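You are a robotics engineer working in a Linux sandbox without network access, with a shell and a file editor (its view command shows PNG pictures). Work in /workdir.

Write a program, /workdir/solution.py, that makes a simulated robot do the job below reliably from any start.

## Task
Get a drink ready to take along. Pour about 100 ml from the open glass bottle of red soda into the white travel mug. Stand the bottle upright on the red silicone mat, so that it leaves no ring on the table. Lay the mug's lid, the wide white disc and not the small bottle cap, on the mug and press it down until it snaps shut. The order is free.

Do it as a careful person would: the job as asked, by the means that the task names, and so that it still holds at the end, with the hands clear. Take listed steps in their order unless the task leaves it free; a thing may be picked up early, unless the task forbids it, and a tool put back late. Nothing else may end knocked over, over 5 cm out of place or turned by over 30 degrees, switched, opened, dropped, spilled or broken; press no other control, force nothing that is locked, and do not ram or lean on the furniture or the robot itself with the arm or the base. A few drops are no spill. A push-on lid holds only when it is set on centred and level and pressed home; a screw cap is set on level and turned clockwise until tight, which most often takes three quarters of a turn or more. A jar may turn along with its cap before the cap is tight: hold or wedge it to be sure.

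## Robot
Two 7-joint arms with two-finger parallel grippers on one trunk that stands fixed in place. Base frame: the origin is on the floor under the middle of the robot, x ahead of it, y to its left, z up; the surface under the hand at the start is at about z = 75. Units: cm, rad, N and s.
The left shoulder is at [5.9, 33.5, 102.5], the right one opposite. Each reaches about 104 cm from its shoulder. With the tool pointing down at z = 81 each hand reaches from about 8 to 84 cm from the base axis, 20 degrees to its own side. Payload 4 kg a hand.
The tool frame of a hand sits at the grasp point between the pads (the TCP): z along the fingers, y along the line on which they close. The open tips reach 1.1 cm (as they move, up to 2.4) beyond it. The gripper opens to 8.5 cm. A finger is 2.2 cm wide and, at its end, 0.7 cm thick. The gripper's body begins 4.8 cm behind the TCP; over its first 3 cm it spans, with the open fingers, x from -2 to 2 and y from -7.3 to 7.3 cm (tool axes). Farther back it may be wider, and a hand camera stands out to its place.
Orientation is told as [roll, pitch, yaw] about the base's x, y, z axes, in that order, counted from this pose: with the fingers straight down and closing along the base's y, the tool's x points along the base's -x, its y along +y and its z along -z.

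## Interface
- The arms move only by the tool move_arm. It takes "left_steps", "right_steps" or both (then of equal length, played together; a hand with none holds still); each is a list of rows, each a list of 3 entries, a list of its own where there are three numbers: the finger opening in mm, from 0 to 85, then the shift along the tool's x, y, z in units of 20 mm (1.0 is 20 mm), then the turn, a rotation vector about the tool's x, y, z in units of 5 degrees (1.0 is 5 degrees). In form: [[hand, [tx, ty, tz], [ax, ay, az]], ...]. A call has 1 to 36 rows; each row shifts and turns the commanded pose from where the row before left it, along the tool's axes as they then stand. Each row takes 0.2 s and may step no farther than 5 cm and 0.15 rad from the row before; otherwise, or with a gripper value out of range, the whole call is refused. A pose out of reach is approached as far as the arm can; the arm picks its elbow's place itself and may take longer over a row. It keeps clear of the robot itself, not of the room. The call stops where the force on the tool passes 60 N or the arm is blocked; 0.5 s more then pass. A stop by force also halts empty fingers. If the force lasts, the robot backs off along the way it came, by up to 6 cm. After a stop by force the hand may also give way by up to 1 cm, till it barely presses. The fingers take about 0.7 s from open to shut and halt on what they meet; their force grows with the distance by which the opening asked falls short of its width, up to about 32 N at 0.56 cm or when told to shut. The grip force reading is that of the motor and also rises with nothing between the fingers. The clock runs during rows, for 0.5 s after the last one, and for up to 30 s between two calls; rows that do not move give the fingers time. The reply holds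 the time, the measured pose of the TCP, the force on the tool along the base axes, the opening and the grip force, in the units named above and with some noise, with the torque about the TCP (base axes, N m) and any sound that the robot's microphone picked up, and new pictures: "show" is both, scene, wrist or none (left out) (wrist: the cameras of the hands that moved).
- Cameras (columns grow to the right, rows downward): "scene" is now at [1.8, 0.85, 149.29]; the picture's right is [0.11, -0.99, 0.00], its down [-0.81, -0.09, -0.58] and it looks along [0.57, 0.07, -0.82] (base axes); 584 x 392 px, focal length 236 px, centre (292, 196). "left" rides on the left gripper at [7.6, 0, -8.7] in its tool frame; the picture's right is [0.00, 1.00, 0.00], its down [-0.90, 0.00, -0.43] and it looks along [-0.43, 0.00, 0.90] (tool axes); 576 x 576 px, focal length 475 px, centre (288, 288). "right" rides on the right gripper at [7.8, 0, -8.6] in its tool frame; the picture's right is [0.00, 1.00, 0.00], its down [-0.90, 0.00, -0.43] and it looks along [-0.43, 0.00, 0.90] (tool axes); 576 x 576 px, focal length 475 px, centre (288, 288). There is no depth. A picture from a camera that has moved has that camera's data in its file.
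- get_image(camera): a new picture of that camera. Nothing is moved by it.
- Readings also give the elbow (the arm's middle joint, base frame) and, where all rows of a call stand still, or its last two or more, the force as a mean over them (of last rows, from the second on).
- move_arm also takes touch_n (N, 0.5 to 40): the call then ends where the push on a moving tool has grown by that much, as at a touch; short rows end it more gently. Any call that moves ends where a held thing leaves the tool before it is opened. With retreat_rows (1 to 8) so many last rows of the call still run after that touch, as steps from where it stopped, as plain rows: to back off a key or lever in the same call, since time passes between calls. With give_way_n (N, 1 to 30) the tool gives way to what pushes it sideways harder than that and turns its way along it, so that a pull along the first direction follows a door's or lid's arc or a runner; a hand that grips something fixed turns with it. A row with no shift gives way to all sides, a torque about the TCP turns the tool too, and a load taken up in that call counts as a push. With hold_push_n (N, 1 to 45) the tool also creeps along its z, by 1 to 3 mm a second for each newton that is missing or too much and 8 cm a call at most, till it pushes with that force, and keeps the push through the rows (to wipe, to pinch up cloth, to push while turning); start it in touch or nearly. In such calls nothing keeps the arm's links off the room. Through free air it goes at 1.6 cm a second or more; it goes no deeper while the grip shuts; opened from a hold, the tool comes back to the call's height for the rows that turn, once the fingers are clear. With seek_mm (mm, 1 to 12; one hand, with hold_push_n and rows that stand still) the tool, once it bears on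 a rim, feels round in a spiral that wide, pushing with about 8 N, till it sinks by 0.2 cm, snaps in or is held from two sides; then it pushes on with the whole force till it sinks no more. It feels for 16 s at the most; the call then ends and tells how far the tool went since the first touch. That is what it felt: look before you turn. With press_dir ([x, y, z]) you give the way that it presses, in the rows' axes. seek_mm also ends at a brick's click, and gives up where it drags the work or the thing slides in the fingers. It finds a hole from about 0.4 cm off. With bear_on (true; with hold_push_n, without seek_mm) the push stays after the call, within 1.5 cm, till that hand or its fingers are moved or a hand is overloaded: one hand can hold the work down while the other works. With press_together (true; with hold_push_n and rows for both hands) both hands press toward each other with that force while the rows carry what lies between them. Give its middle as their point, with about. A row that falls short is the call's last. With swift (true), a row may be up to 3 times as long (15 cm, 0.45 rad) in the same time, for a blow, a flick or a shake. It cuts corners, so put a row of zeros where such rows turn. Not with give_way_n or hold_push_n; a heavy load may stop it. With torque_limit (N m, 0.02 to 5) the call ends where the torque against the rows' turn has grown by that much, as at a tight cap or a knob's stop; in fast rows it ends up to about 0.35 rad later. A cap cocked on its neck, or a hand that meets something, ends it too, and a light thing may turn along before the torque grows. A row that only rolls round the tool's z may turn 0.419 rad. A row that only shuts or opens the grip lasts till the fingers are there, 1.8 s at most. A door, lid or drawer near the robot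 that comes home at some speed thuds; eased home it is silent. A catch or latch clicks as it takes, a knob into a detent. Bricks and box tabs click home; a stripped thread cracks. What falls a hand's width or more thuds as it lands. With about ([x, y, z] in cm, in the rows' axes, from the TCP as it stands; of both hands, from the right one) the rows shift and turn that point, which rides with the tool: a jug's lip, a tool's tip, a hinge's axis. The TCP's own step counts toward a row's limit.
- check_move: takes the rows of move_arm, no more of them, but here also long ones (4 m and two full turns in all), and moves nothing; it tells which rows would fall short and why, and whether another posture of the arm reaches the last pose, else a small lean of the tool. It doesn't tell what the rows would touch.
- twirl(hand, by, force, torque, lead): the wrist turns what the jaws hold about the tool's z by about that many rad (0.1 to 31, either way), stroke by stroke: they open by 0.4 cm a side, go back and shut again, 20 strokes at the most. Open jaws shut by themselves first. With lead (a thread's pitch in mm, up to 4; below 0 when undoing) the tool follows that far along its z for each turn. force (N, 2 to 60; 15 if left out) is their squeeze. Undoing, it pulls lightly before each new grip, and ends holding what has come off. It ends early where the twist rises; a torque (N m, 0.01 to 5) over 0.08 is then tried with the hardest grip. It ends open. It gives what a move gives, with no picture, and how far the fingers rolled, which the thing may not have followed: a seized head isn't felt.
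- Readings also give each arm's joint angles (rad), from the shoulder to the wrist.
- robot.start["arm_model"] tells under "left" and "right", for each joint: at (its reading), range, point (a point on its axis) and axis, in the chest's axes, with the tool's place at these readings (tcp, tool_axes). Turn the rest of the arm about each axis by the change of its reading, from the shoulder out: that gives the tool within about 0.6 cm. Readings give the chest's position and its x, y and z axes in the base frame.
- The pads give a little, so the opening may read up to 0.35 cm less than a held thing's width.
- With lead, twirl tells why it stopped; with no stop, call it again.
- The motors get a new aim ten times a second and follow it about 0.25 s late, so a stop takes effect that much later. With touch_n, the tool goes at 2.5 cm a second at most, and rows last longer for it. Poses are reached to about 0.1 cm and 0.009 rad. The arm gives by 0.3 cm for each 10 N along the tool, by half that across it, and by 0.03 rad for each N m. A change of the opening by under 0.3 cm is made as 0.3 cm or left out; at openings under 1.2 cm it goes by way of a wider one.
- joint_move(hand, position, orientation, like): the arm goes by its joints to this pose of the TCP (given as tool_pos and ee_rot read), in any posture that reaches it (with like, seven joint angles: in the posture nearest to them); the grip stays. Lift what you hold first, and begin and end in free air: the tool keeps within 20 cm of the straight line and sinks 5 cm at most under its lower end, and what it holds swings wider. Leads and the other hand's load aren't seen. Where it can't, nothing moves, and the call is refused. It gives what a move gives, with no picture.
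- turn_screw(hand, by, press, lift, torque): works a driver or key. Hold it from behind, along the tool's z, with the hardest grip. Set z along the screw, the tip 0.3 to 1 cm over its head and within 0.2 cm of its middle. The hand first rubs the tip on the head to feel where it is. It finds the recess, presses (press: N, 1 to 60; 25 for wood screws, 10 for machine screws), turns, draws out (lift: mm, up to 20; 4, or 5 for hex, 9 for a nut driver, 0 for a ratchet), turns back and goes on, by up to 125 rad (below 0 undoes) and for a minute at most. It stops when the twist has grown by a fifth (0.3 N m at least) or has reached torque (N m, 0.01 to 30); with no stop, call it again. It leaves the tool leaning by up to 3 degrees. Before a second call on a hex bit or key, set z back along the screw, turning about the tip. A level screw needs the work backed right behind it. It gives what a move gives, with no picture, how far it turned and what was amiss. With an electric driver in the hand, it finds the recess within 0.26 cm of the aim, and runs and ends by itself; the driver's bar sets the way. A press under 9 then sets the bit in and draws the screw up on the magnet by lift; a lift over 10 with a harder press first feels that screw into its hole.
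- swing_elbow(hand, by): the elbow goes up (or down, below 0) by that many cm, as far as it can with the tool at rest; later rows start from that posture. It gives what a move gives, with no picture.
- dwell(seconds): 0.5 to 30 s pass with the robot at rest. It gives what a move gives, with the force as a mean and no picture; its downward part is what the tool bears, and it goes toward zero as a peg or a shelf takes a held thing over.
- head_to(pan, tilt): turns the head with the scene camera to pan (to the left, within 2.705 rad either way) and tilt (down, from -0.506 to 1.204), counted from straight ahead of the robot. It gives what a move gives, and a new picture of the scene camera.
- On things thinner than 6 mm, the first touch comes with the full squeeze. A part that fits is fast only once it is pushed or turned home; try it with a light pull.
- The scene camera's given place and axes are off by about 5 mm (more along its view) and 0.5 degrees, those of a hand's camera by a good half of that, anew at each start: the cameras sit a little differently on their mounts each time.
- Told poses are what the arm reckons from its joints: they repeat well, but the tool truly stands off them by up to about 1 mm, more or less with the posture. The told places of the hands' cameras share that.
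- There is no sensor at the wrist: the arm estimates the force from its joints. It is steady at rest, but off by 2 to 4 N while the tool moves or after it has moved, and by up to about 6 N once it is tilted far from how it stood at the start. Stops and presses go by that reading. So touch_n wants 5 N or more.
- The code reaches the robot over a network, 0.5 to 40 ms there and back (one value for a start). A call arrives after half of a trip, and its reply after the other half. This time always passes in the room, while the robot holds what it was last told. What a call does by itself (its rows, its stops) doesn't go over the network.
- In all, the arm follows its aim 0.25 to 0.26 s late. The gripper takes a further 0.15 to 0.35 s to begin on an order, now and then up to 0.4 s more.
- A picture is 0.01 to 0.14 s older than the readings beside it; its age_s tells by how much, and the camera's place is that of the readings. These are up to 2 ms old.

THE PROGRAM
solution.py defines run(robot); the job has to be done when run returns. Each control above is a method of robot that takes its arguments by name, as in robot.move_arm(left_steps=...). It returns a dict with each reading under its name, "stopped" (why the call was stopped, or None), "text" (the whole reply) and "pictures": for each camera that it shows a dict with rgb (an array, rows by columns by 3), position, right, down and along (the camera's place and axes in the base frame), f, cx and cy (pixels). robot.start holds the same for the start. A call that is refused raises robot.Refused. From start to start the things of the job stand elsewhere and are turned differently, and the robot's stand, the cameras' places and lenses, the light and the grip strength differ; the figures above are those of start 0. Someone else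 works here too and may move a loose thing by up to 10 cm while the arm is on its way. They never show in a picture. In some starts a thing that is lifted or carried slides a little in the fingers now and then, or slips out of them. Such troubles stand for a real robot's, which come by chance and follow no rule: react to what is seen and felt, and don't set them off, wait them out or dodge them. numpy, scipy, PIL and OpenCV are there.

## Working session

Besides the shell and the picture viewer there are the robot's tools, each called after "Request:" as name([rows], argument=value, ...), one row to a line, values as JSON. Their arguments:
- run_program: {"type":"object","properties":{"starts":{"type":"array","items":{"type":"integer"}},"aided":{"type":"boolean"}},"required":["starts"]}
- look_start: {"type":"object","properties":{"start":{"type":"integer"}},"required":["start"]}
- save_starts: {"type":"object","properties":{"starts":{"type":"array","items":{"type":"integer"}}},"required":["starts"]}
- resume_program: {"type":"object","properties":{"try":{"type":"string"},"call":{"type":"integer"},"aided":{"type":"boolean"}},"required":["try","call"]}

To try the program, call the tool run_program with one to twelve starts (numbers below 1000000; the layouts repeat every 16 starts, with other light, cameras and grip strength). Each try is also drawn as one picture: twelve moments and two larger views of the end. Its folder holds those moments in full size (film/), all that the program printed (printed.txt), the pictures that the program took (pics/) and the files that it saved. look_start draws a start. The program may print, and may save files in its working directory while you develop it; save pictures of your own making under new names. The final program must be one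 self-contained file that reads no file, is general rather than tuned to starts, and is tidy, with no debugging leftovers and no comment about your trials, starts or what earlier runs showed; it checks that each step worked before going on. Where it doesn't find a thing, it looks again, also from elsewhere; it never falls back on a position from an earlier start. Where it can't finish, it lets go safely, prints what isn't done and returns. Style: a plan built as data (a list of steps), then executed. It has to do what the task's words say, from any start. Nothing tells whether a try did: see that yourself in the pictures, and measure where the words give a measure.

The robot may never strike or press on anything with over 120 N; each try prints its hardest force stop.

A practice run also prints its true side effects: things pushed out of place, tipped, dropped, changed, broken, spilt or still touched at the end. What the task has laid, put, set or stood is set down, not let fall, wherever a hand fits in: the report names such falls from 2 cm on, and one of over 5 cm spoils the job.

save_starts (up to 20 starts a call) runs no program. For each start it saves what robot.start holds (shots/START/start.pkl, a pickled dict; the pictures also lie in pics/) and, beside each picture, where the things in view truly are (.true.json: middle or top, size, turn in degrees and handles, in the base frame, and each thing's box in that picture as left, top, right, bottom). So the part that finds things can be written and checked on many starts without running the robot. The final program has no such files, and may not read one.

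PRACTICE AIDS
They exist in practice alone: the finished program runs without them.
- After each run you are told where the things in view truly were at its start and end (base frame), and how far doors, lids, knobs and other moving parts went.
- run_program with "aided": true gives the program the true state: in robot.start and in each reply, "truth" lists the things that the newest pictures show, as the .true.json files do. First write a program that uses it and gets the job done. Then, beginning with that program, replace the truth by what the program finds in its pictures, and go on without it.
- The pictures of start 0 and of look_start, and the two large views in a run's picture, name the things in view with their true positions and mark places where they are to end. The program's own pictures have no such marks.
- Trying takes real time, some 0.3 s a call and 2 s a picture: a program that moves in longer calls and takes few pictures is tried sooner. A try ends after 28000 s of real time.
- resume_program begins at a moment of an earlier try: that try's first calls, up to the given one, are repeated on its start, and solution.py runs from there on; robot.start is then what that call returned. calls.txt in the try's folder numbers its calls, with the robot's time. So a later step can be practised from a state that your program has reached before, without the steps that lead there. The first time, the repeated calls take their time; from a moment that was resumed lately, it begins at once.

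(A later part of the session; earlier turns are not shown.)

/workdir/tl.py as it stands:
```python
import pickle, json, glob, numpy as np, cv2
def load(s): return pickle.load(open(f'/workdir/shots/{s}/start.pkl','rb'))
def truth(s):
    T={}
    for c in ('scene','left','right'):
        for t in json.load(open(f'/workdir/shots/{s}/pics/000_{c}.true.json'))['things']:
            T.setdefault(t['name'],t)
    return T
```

View /workdir/pics/m0.png

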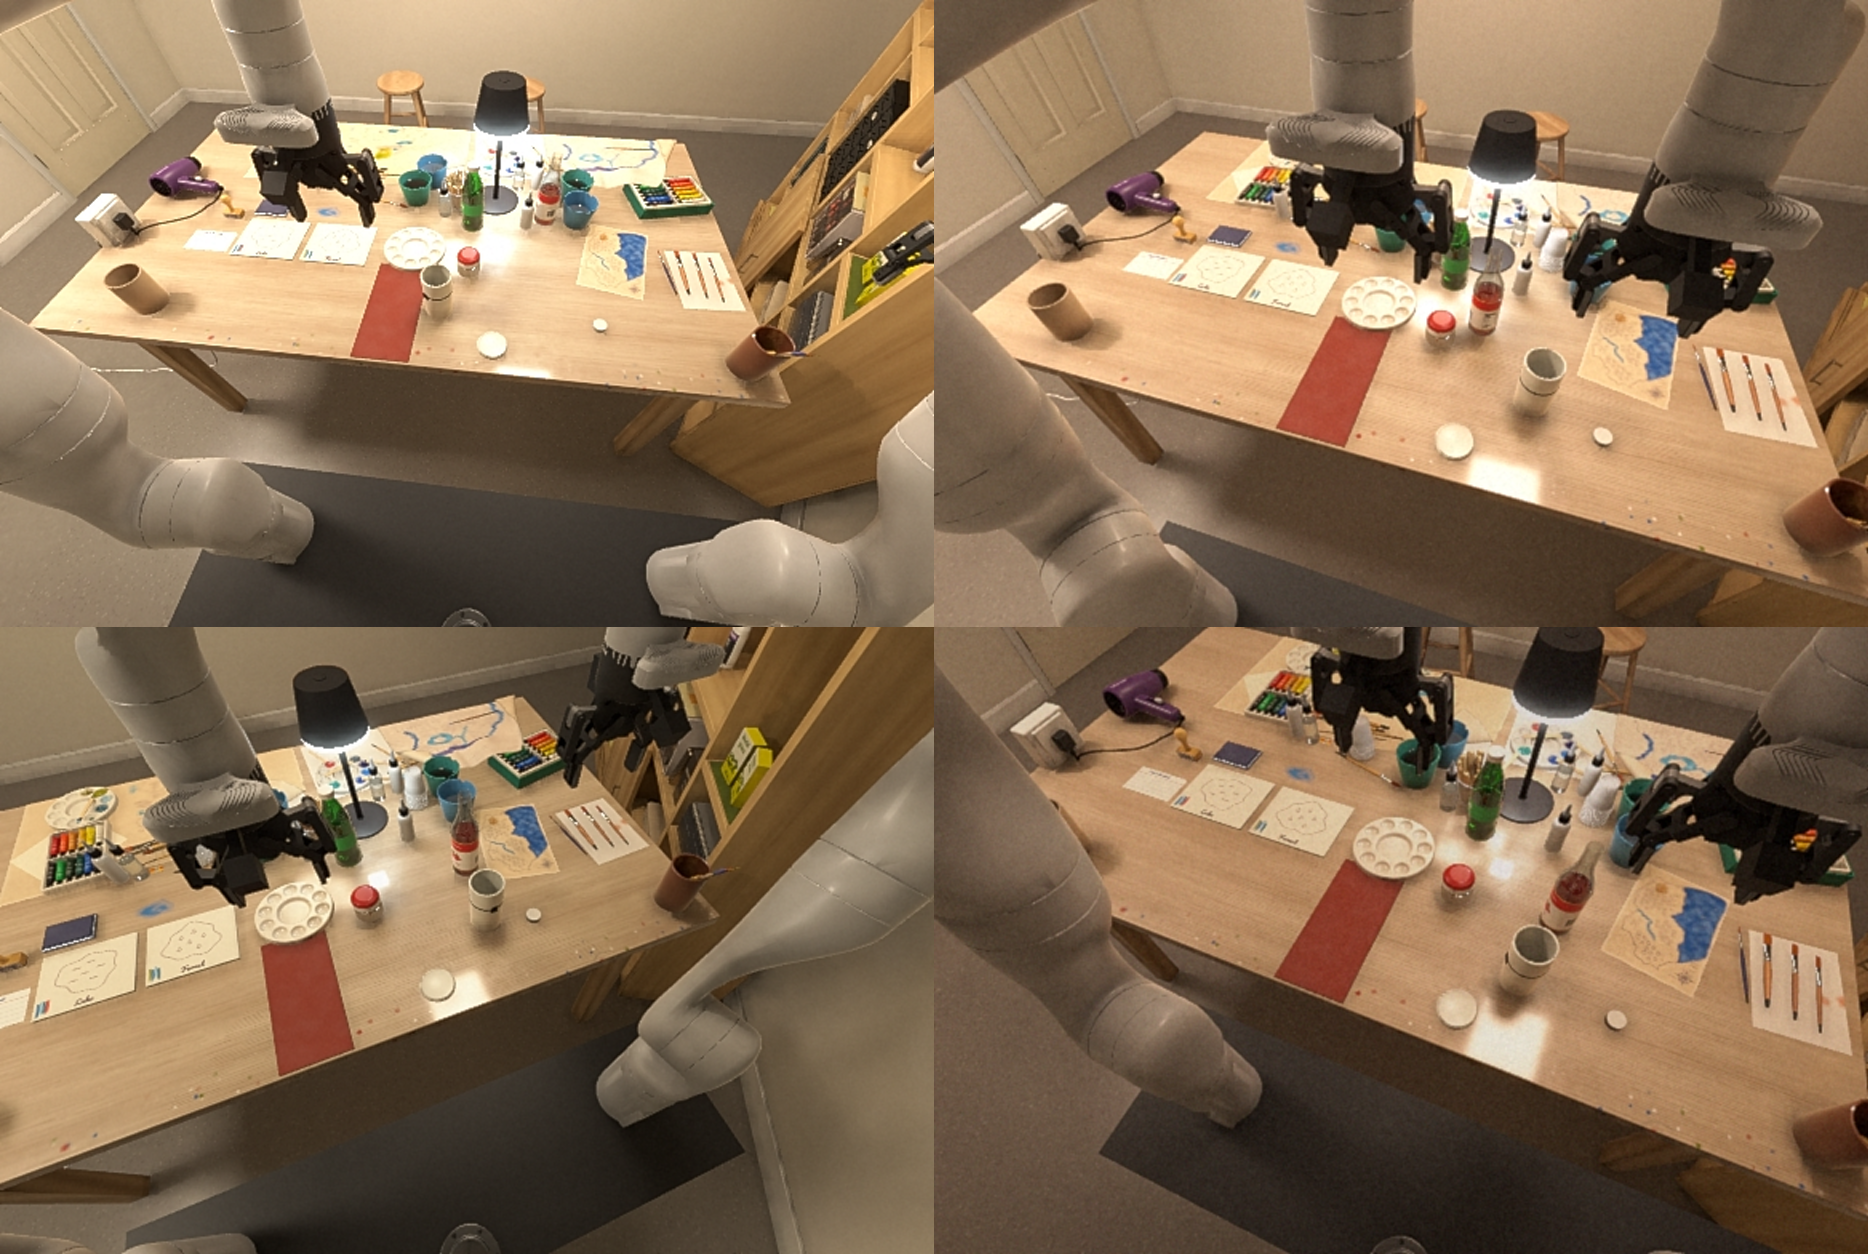

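View /workdir/pics/m1.png

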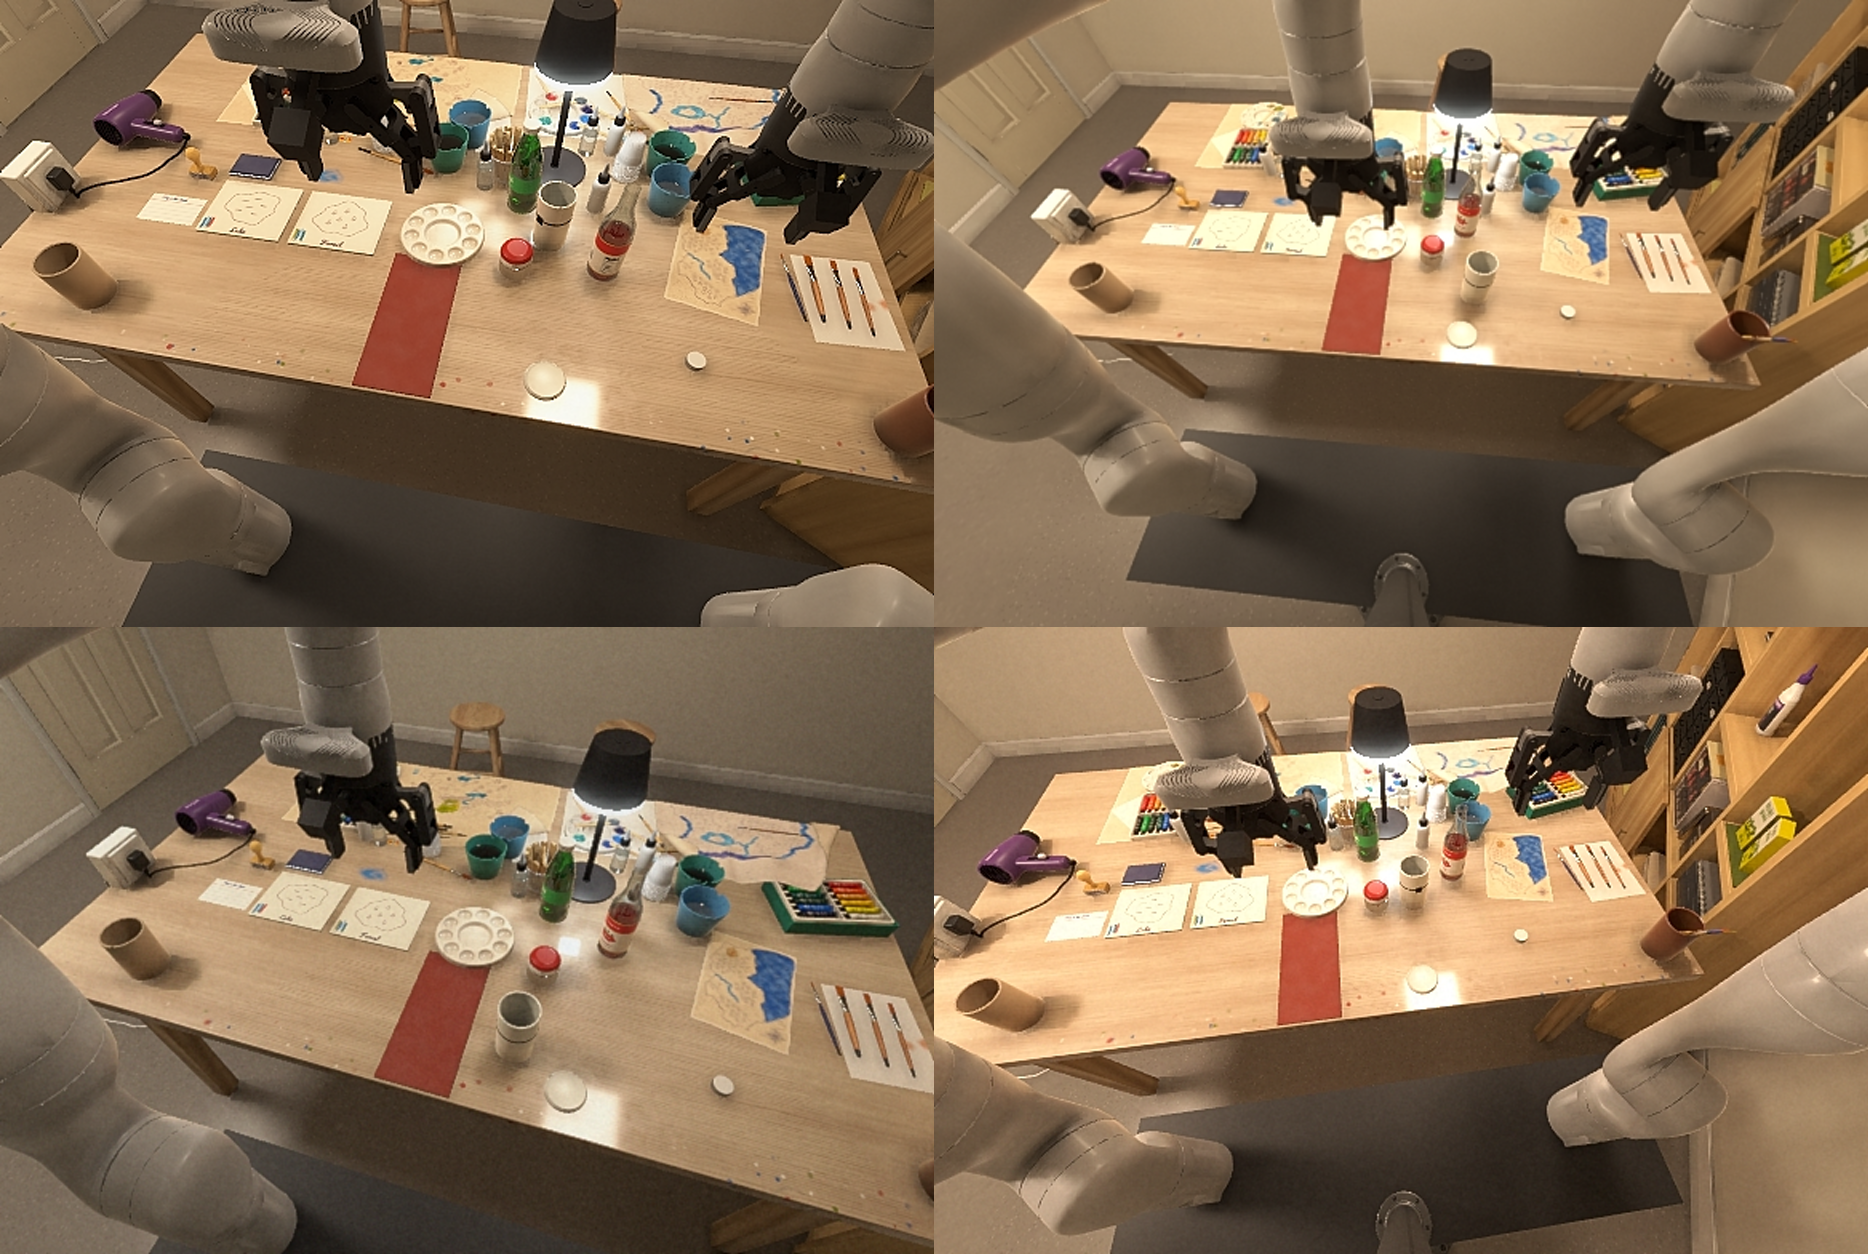

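View /workdir/pics/m2.png

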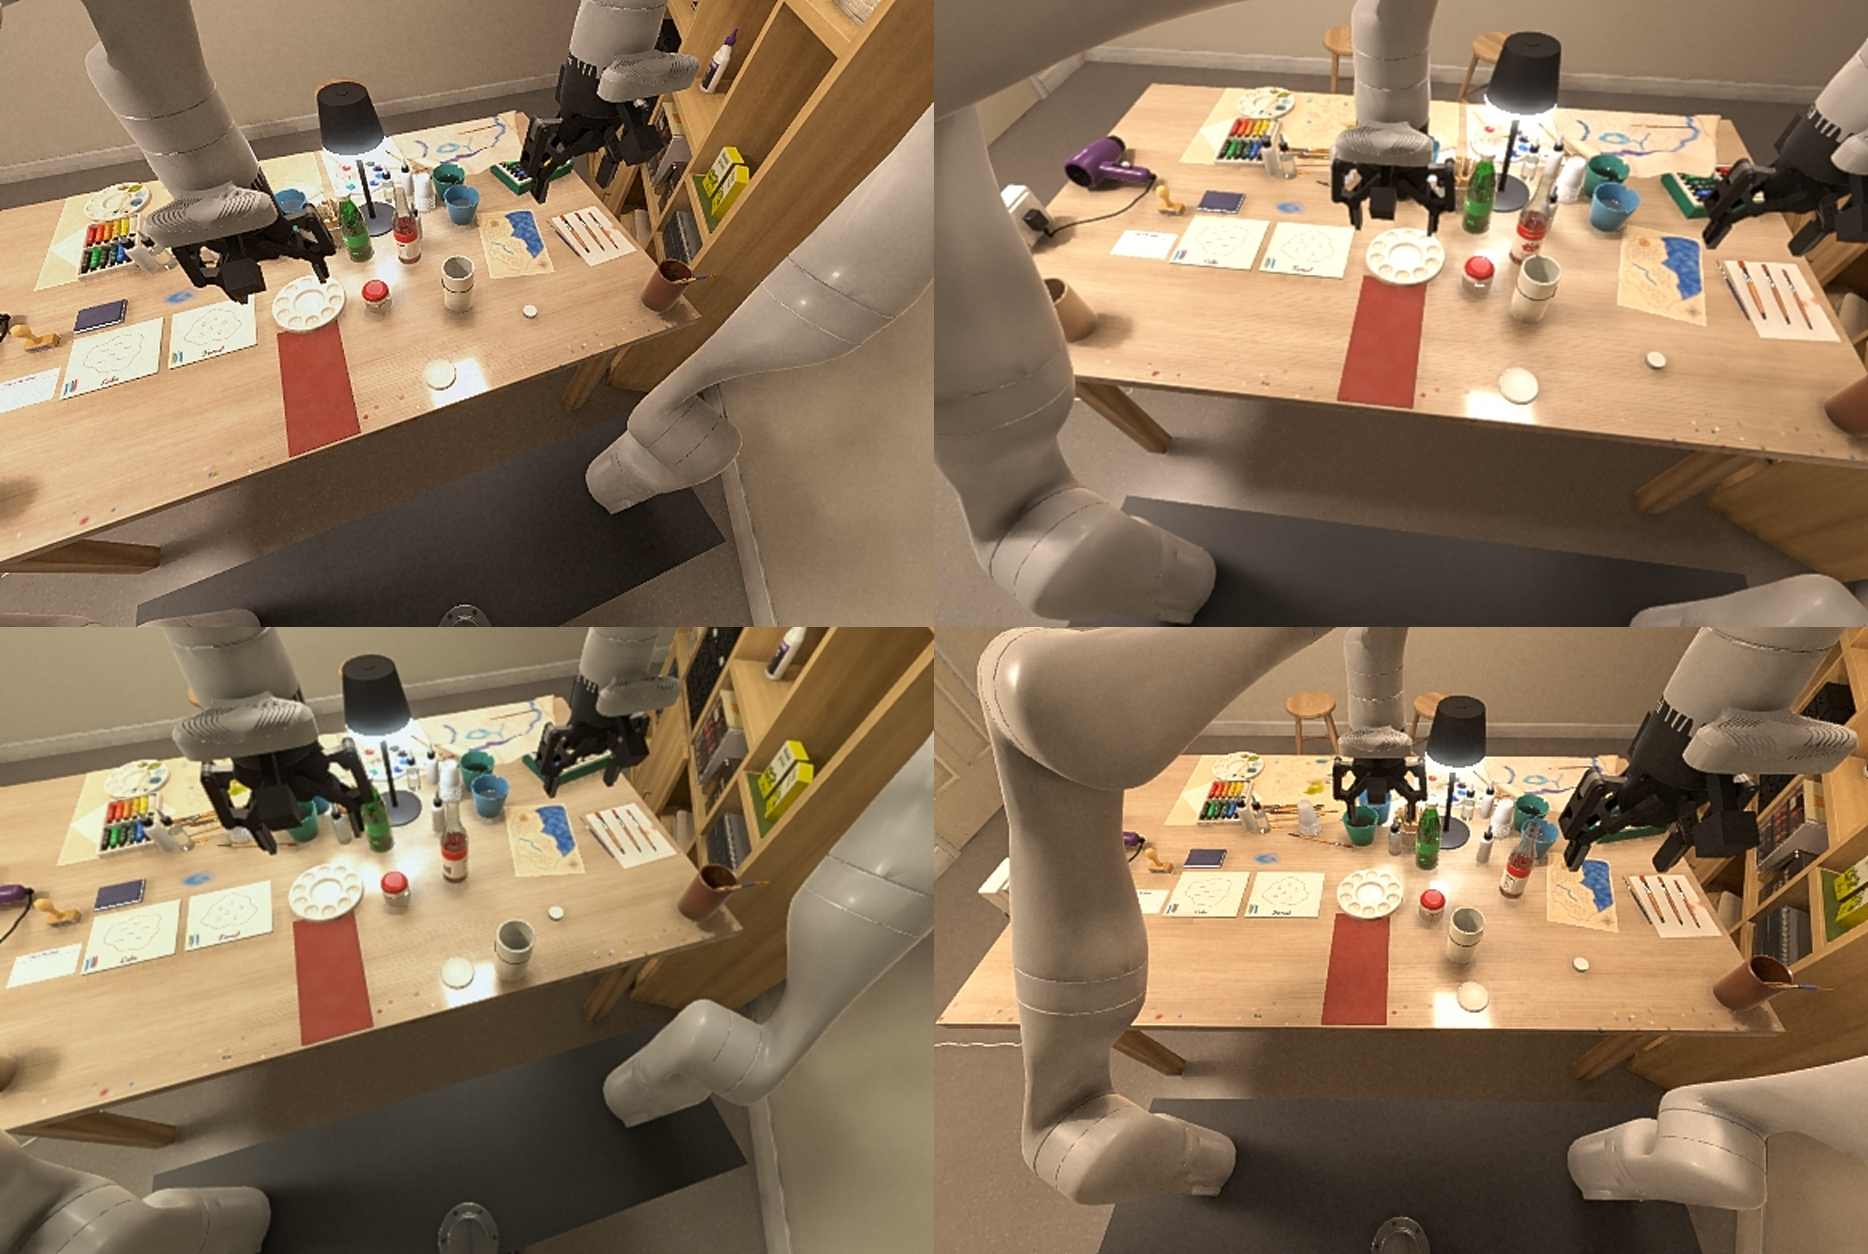

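View /workdir/pics/m3.png

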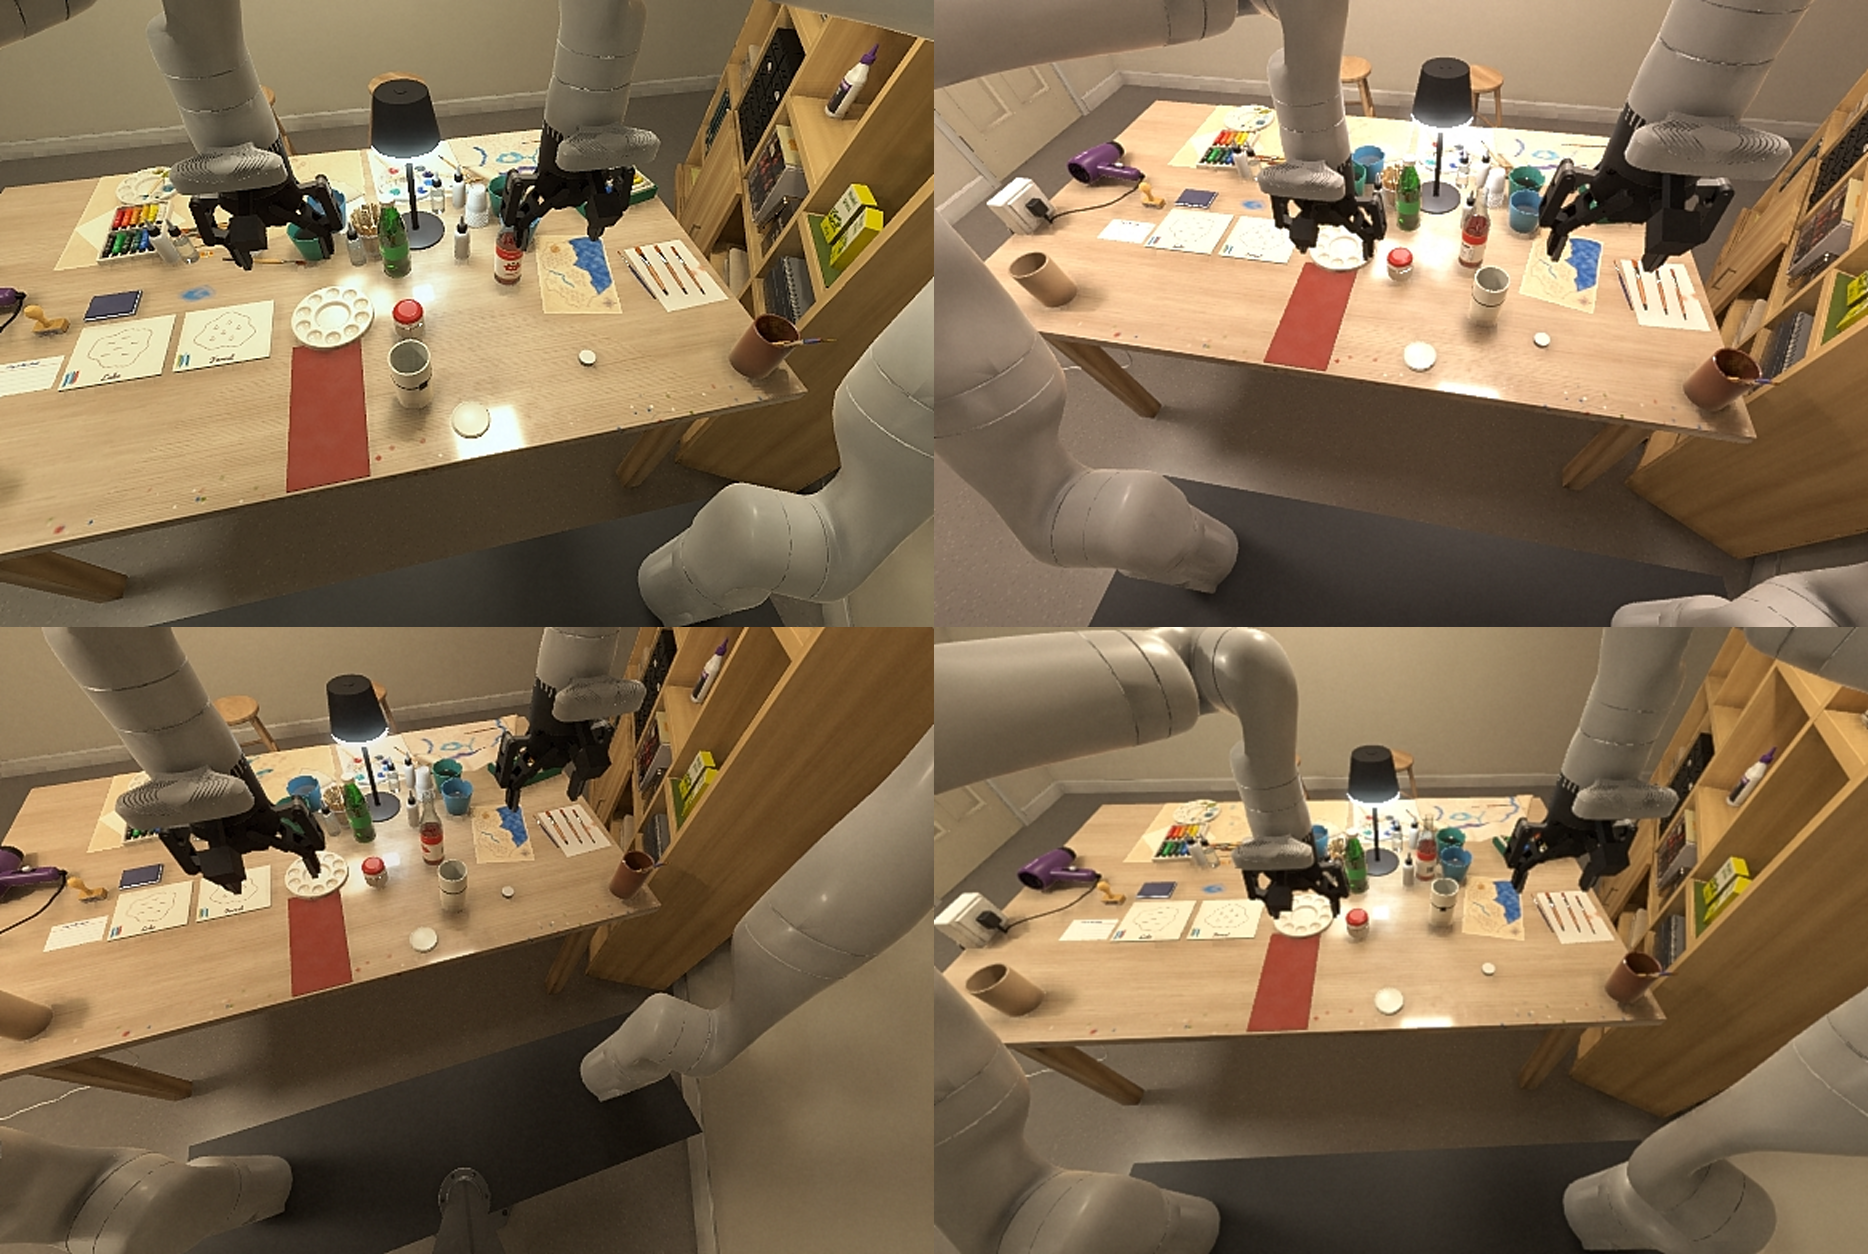

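```bash
cd /workdir; cat > lib0.py <<'E'
import numpy as np, json, pickle
from scipy.spatial.transform import Rotation as Rot
R0=np.diag([-1.,1.,-1.])
def rot_of(rpy): return Rot.from_euler('xyz',rpy).as_matrix()@R0
def rpy_of(R): return Rot.from_matrix(R@R0).as_euler('xyz')
def unit(v): v=np.asarray(v,float); return v/np.linalg.norm(v)
def tool_R(az,pitch,cam_up=True):
    z=np.array([np.cos(az)*np.cos(pitch),np.sin(az)*np.cos(pitch),-np.sin(pitch)])
    x=np.array([np.cos(az)*np.sin(pitch),np.sin(az)*np.sin(pitch),np.cos(pitch)])
    if not cam_up: x=-x
    return np.column_stack([x,np.cross(z,x),z])
class Bot:
    def __init__(s,robot):
        s.r=robot; s.last=robot.start; s.open={'left':85,'right':85}
    def pose(s,h): return np.array(s.last[h+'_tool_pos'],float),rot_of(s.last[h+'_ee_rot'])
    def rows(s,h,path,step=4.0,turn=0.14):
        p,R=s.pose(h); out=[]
        for q,Q in path:
            q=np.asarray(q,float)
            w=Rot.from_matrix(R.T@Q).as_rotvec()
            n=max(1,int(np.ceil(max(np.linalg.norm(q-p)/step,np.linalg.norm(w)/turn))))
            d=(q-p)/n
            for i in range(n):
                out.append([s.open[h],list(R.T@d/2),list(np.degrees(w/n)/5)])
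                R=R@Rot.from_rotvec(w/n).as_matrix()
            p=q
        return out
    def go(s,h,p,R=None,step=4.0,turn=0.14,**k):
        if R is None: R=s.pose(h)[1]
        rows=s.rows(h,[(p,R)],step,turn)
        for i in range(0,len(rows),36):
            s.last=s.r.move_arm(**{h+'_steps':rows[i:i+36]},**k)
            if s.last['stopped']: break
        q,Q=s.pose(h)
        print('go',h,np.round(p,1),'err',np.round(q-p,2),np.round(Rot.from_matrix(R.T@Q).magnitude(),3),'F',s.last[h+'_force'],'q',s.last[h+'_joint angles'],'el',s.last[h+'_elbow'],s.last['stopped'],'t',s.last['clock'])
        return s.last
    def grip(s,h,w,n=4):
        s.open[h]=w
        s.last=s.r.move_arm(**{h+'_steps':[[w,[0,0,0],[0,0,0]]]*n})
        print('grip',h,w,s.last[h+'_width'],s.last[h+'_grip_force'],s.last[h+'_force'])
    def pic(s,c):
        r=s.r.get_image(camera=c); return r
    def look(s,h,target,az,pitch,dist,cam_up=True):
        # camera axis along (az,pitch) at the target
        tilt=np.arcsin(0.43)
        R=tool_R(az,pitch-tilt if cam_up else pitch+tilt,cam_up)
        al=R@np.array([-0.43,0,0.903])
        return np.asarray(target)-al*dist-R@np.array([7.7,0,-8.65]),R
def find(T,name):
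    return [t for t in T if t['name']==name]
E
cat > e1.py <<'E'
def run(robot):
    b=Bot(robot)
    print(robot.start.keys())
    print(robot.start['truth'])
    bot=np.array([70.5,4.9,85.6]); mug=np.array([54,-7.2,87.5]); lid=np.array([42,5,75.5])
    b.go('left',[35,40,120])
    p,R=b.pose('right')
    print(robot.check_move(right_steps=[[85,[0,0,0],[0,0,36]]])['text'])
    print(robot.check_move(right_steps=[[85,[0,0,0],[0,0,-36]]])['text'])
    b.go('right',*b.look('right',mug,0,np.radians(80),22,False)); r=b.pic('right'); print(r['text']); print(r.get('truth'))
    b.go('right',*b.look('right',lid,0,np.radians(65),25,False)); r=b.pic('right'); print(r.get('truth'))
    b.go('right',[40,-10,115],tool_R(0,np.pi/2,False))
    b.go('right',[40,-10,115],tool_R(np.pi/2,np.pi/2,True))
    b.go('right',[40,-10,115],tool_R(0.3,np.pi/2,True))
    b.go('right',*b.look('right',bot,0.3,np.radians(40),35,True)); r=b.pic('right'); print(r.get('truth'))
    b.go('right',*b.look('right',bot,0.0,np.radians(35),28,True)); r=b.pic('right'); print(r.get('truth'))
    b.pic('scene')
E
cat lib0.py e1.py > solution.py
```

```text
(no output)
```

Request:
run_program(starts=[1], aided=true)

```text
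start 1: the program ran to its end; ended at 22 s after 15 calls; force stops 0; side effects: none; picture: runs/002_start1/film.png
truly, at the start (base frame, cm): cranberry soda bottle middle [70.5, 4.9, 85.6], turned 74.0 degrees; white travel mug middle [54.0, -7.2, 81.3], turned -165.0 degrees; silicone iron rest middle [50.0, 30.0, 75.2], turned 180.0 degrees
truly, at the end (base frame, cm): cranberry soda bottle middle [70.5, 4.9, 85.6], turned 74.0 degrees; white travel mug middle [54.0, -7.2, 81.3], turned -165.0 degrees; silicone iron rest middle [50.0, 30.0, 75.2], turned 180.0 degrees; dial middle [65.0, 13.0, 79.8], turned to 0.0 degrees (shut 0.0, open 355.0); kitchen timer middle [65.0, 13.0, 76.7], turned -90.0 degrees; mug lid middle [42.0, 5.0, 75.5], turned 180.0 degrees; bottle cap middle [82.3, 13.6, 94.5], turned 170.0 degrees; green soda bottle middle [82.3, 13.6, 84.9], turned 170.0 degrees; bottle cap middle [50.0, -20.0, 75.6], turned 180.0 degrees; nozzle cap middle [83.9, -1.8, 85.0], turned 180.0 degrees; white squeeze bottle middle [83.9, -1.8, 79.4], turned 180.0 degrees; spare palette middle [70.5, 28.5, 75.8], turned 180.0 degrees; nozzle cap middle [86.6, 22.3, 85.0], turned 180.0 degrees; craft stick middle [87.7, 17.1, 80.0], turned -155.0 degrees; craft stick middle [87.8, 17.6, 80.0], turned 178.0 degrees; craft stick middle [87.7, 19.0, 80.0], turned 174.0 degrees
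truly, parts that move: dial turns from 0 (shut) to 355 (open) degrees: 0 at the start, 0 to 0 on the way, 0 at the end
.6]}, {'name': 'nozzle cap', 'centre': [86.6, 22.3, 85.0], 'size': [2.4, 2.4, 4.4], 'yaw': 180.0, 'tilt': 0, 'foot_top_z': [82.8, 87.3]}]
go right [54.8  4.9 92.6] err [0.06 0.   0.02] 0.007 F [-1.4, -1.5, 1.3] q [1.126, 0.923, 0.009, 1.937, 1.957, 1.288, -2.878] el [20.91, -2.89, 127.9] None t 21.5
[{'name': 'cranberry soda bottle', 'centre': [70.5, 4.9, 85.6], 'size': [6.1, 6.1, 21.2], 'yaw': 74.0, 'tilt': 0, 'foot_top_z': [75.0, 96.2]}, {'name': 'white travel mug', 'centre': [54.0, -7.2, 81.3], 'size': [7.0, 6.8, 12.5], 'yaw': -165.0, 'tilt': 0, 'foot_top_z': [75.0, 87.5]}, {'name': 'silicone iron rest', 'centre': [50.0, 30.0, 75.2], 'size': [29.0, 13.5, 0.4], 'yaw': 180.0, 'tilt': 0, 'foot_top_z': [75.0, 75.4]}, {'name': 'dial', 'centre': [65.0, 13.0, 79.8], 'moves': 'turns', 'axis': [0.0, 0.0, -1.0], 'pivot': [65.0, 13.0, 78.9], 'now': 0.0, 'shut_open': [0.0, 355.0]}, {'name': 'kitchen timer', 'centre': [65.0, 13.0, 76.7], 'size': [6.2, 6.2, 3.4], 'yaw': -90.0, 'tilt': 0, 'foot_top_z': [75.0, 78.4]}, {'name': 'mug lid', 'centre': [42.0, 5.0, 75.5], 'size': [7.1, 7.1, 1.0], 'yaw': 180.0, 'tilt': 0, 'foot_top_z': [75.0, 76.0]}, {'name': 'bottle cap', 'centre': [82.3, 13.6, 94.5], 'size': [3.2, 3.2, 1.3], 'yaw': 170.0, 'tilt': 0, 'foot_top_z': [93.8, 95.1]}, {'name': 'green soda bottle', 'centre': [82.3, 13.6, 84.9], 'size': [6.4, 6.4, 19.8], 'yaw': 170.0, 'tilt': 0, 'foot_top_z': [75.0, 94.8]}, {'name': 'bottle cap', 'centre': [50.0, -20.0, 75.6], 'size': [3.2, 3.2, 1.3], 'yaw': 180.0, 'tilt': 0, 'foot_top_z': [75.0, 76.3]}, {'name': 'nozzle cap', 'centre': [83.9, -1.8, 85.0], 'size': [2.4, 2.4, 4.4], 'yaw': 180.0, 'tilt': 0, 'foot_top_z': [82.8, 87.3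]}, {'name': 'white squeeze bottle', 'centre': [83.9, -1.8, 79.4], 'size': [3.6, 3.6, 8.8], 'yaw': 180.0, 'tilt': 0, 'foot_top_z': [75.0, 83.8]}, {'name': 'spare palette', 'centre': [70.5, 28.5, 75.8], 'size': [17.0, 17.0, 1.2], 'yaw': 180.0, 'tilt': 2, 'foot_top_z': [75.0, 76.7]}, {'name': 'nozzle cap', 'centre': [86.6, 22.3, 85.0], 'size': [2.4, 2.4, 4.4], 'yaw': 180.0, 'tilt': 0, 'foot_top_z': [82.8, 87.3]}, {'name': 'craft stick', 'centre': [87.7, 17.1, 80.0], 'size': [9.3, 0.9, 0.2], 'yaw': -155.0, 'tilt': 79, 'foot_top_z': [75.4, 84.6]}, {'name': 'craft stick', 'centre': [87.8, 17.6, 80.0], 'size': [9.3, 0.9, 0.2], 'yaw': 178.0, 'tilt': 79, 'foot_top_z': [75.4, 84.6]}, {'name': 'craft stick', 'centre': [87.7, 19.0, 80.0], 'size': [9.3, 0.9, 0.2], 'yaw': 174.0, 'tilt': 80, 'foot_top_z': [75.4, 84.6]}]
```

```bash
cd /workdir; ls -R runs/002_start1 | head -50; cut -c1-260 runs/002_start1/printed.txt | grep -v "^\[{" | head -80; cat runs/002_start1/calls.txt | cut -c1-200
```

```text
runs/002_start1:
calls.txt
film
film.png
pics
printed.txt
solution.py

runs/002_start1/film:
00_0s.png
01_0s.png
02_6s.png
03_6s.png
04_13s.png
05_13s.png
06_20s.png
07_20s.png
08_22s.png
09_22s.png
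10_22s.png
11_22s.png

runs/002_start1/pics:
000_left.json
000_left.png
000_right.json
000_right.png
000_scene.json
000_scene.png
005_right.json
005_right.png
008_right.json
008_right.png
015_right.json
015_right.png
017_right.json
017_right.png
018_scene.json
018_scene.png
dict_keys(['stopped', 'text', 'clock', 'left_tool_pos', 'left_ee_rot', 'left_force', 'left_ft_torque', 'left_width', 'left_grip_force', 'left_joint angles', 'left_elbow', 'right_tool_pos', 'right_ee_rot', 'right_force', 'right_ft_torque', 'right_width', 'right
go left [ 35  40 120] err [-0.01  0.    0.  ] 0.004 F [0.5, -2.4, 1.4] q [1.354, -0.262, 1.222, 1.414, 0.25, 1.813, 3.06] el [4.71, 43.29, 143.32] None t 2.8
every row is in reach
right hand would fall short: row 1 (row 1: joint 6, 7 at its end (1 is at the shoulder); short by 0.1 cm and 1.78 rad; another posture of the arm reaches the last pose)
go right [55.3 -7.2 98.8] err [0.1  0.03 0.  ] 0.006 F [-0.6, 0.2, -0.4] q [0.429, 0.859, 0.031, 0.757, -0.133, 1.778, 2.73] el [35.21, -20.21, 130.0] None t 4.7
taken
go right [39.1  5.  89.4] err [ 0.03  0.01 -0.06] 0.01 F [0.4, -1.2, 0.0] q [0.881, 0.602, 0.045, 1.532, -0.028, 1.009, 2.307] el [21.61, -14.9, 137.09] None t 6.5
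go right [ 40 -10 115] err [ 0.06 -0.01 -0.15] 0.008 F [-2.4, -0.2, 1.2] q [0.653, 0.236, 0.093, 1.258, -0.028, 1.653, 2.574] el [14.19, -27.4, 143.4] None t 9.4
go right [ 40 -10 115] err [ 0.01 -0.03  0.07] 0.004 F [0.4, -0.2, 0.7] q [0.817, 0.232, 0.312, 1.265, -0.073, 1.655, 1.056] el [13.21, -26.18, 143.41] None t 13.1
go right [ 40 -10 115] err [ 0.02 -0.07 -0.06] 0.005 F [0.2, 0.3, -1.1] q [0.923, 0.234, 0.456, 1.278, -0.101, 1.649, -0.188] el [12.51, -25.41, 143.29] None t 15.6
go right [51.  -1.1 98.5] err [ 0.02  0.04 -0.01] 0.004 F [-2.0, 0.6, 1.8] q [0.96, 0.593, 0.016, 2.396, 2.468, 1.189, -3.049] el [19.88, -14.1, 137.4] None t 20.3
go right [54.8  4.9 92.6] err [0.06 0.   0.02] 0.007 F [-1.4, -1.5, 1.3] q [1.126, 0.923, 0.009, 1.937, 1.957, 1.288, -2.878] el [20.91, -2.89, 127.9] None t 21.5
1 2.8 s move_arm
2 2.8 s check_move
3 2.8 s check_move
4 4.7 s move_arm
5 4.8 s get_image
6 6.5 s move_arm
7 6.5 s get_image
8 9.4 s move_arm
9 13.1 s move_arm
10 15.6 s move_arm
11 20.3 s move_arm
12 20.3 s get_image
13 21.5 s move_arm
14 21.5 s get_image
15 21.5 s get_image
```

```bash
cd /workdir; cat >> tl.py <<'E'
def mont(files,out,cols=2,scale=1.0):
    ims=[cv2.imread(f) if isinstance(f,str) else f for f in files]
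    ims=[cv2.resize(i,None,fx=scale,fy=scale,interpolation=cv2.INTER_AREA if scale<1 else cv2.INTER_CUBIC) for i in ims]
    H=max(i.shape[0] for i in ims);W=max(i.shape[1] for i in ims)
    rows=(len(ims)+cols-1)//cols
    M=np.zeros((rows*H,cols*W,3),np.uint8)
    for k,i in enumerate(ims): M[k//cols*H:k//cols*H+i.shape[0],k%cols*W:k%cols*W+i.shape[1]]=i
    cv2.imwrite(out,M)
def rpic(path):
    d=json.load(open(path+'.json'))
    for k in ('position','right','down','along'): d[k]=np.array(d[k])
    d['rgb']=cv2.imread(path+'.png')[:,:,::-1].copy()
    return d
E
python3 -c "
from tl import *
mont([f'runs/002_start1/pics/{n}_right.png' for n in ('005','008','015','017')],'pics/a.png',2,1.2)"
```

```text
(no output)
```

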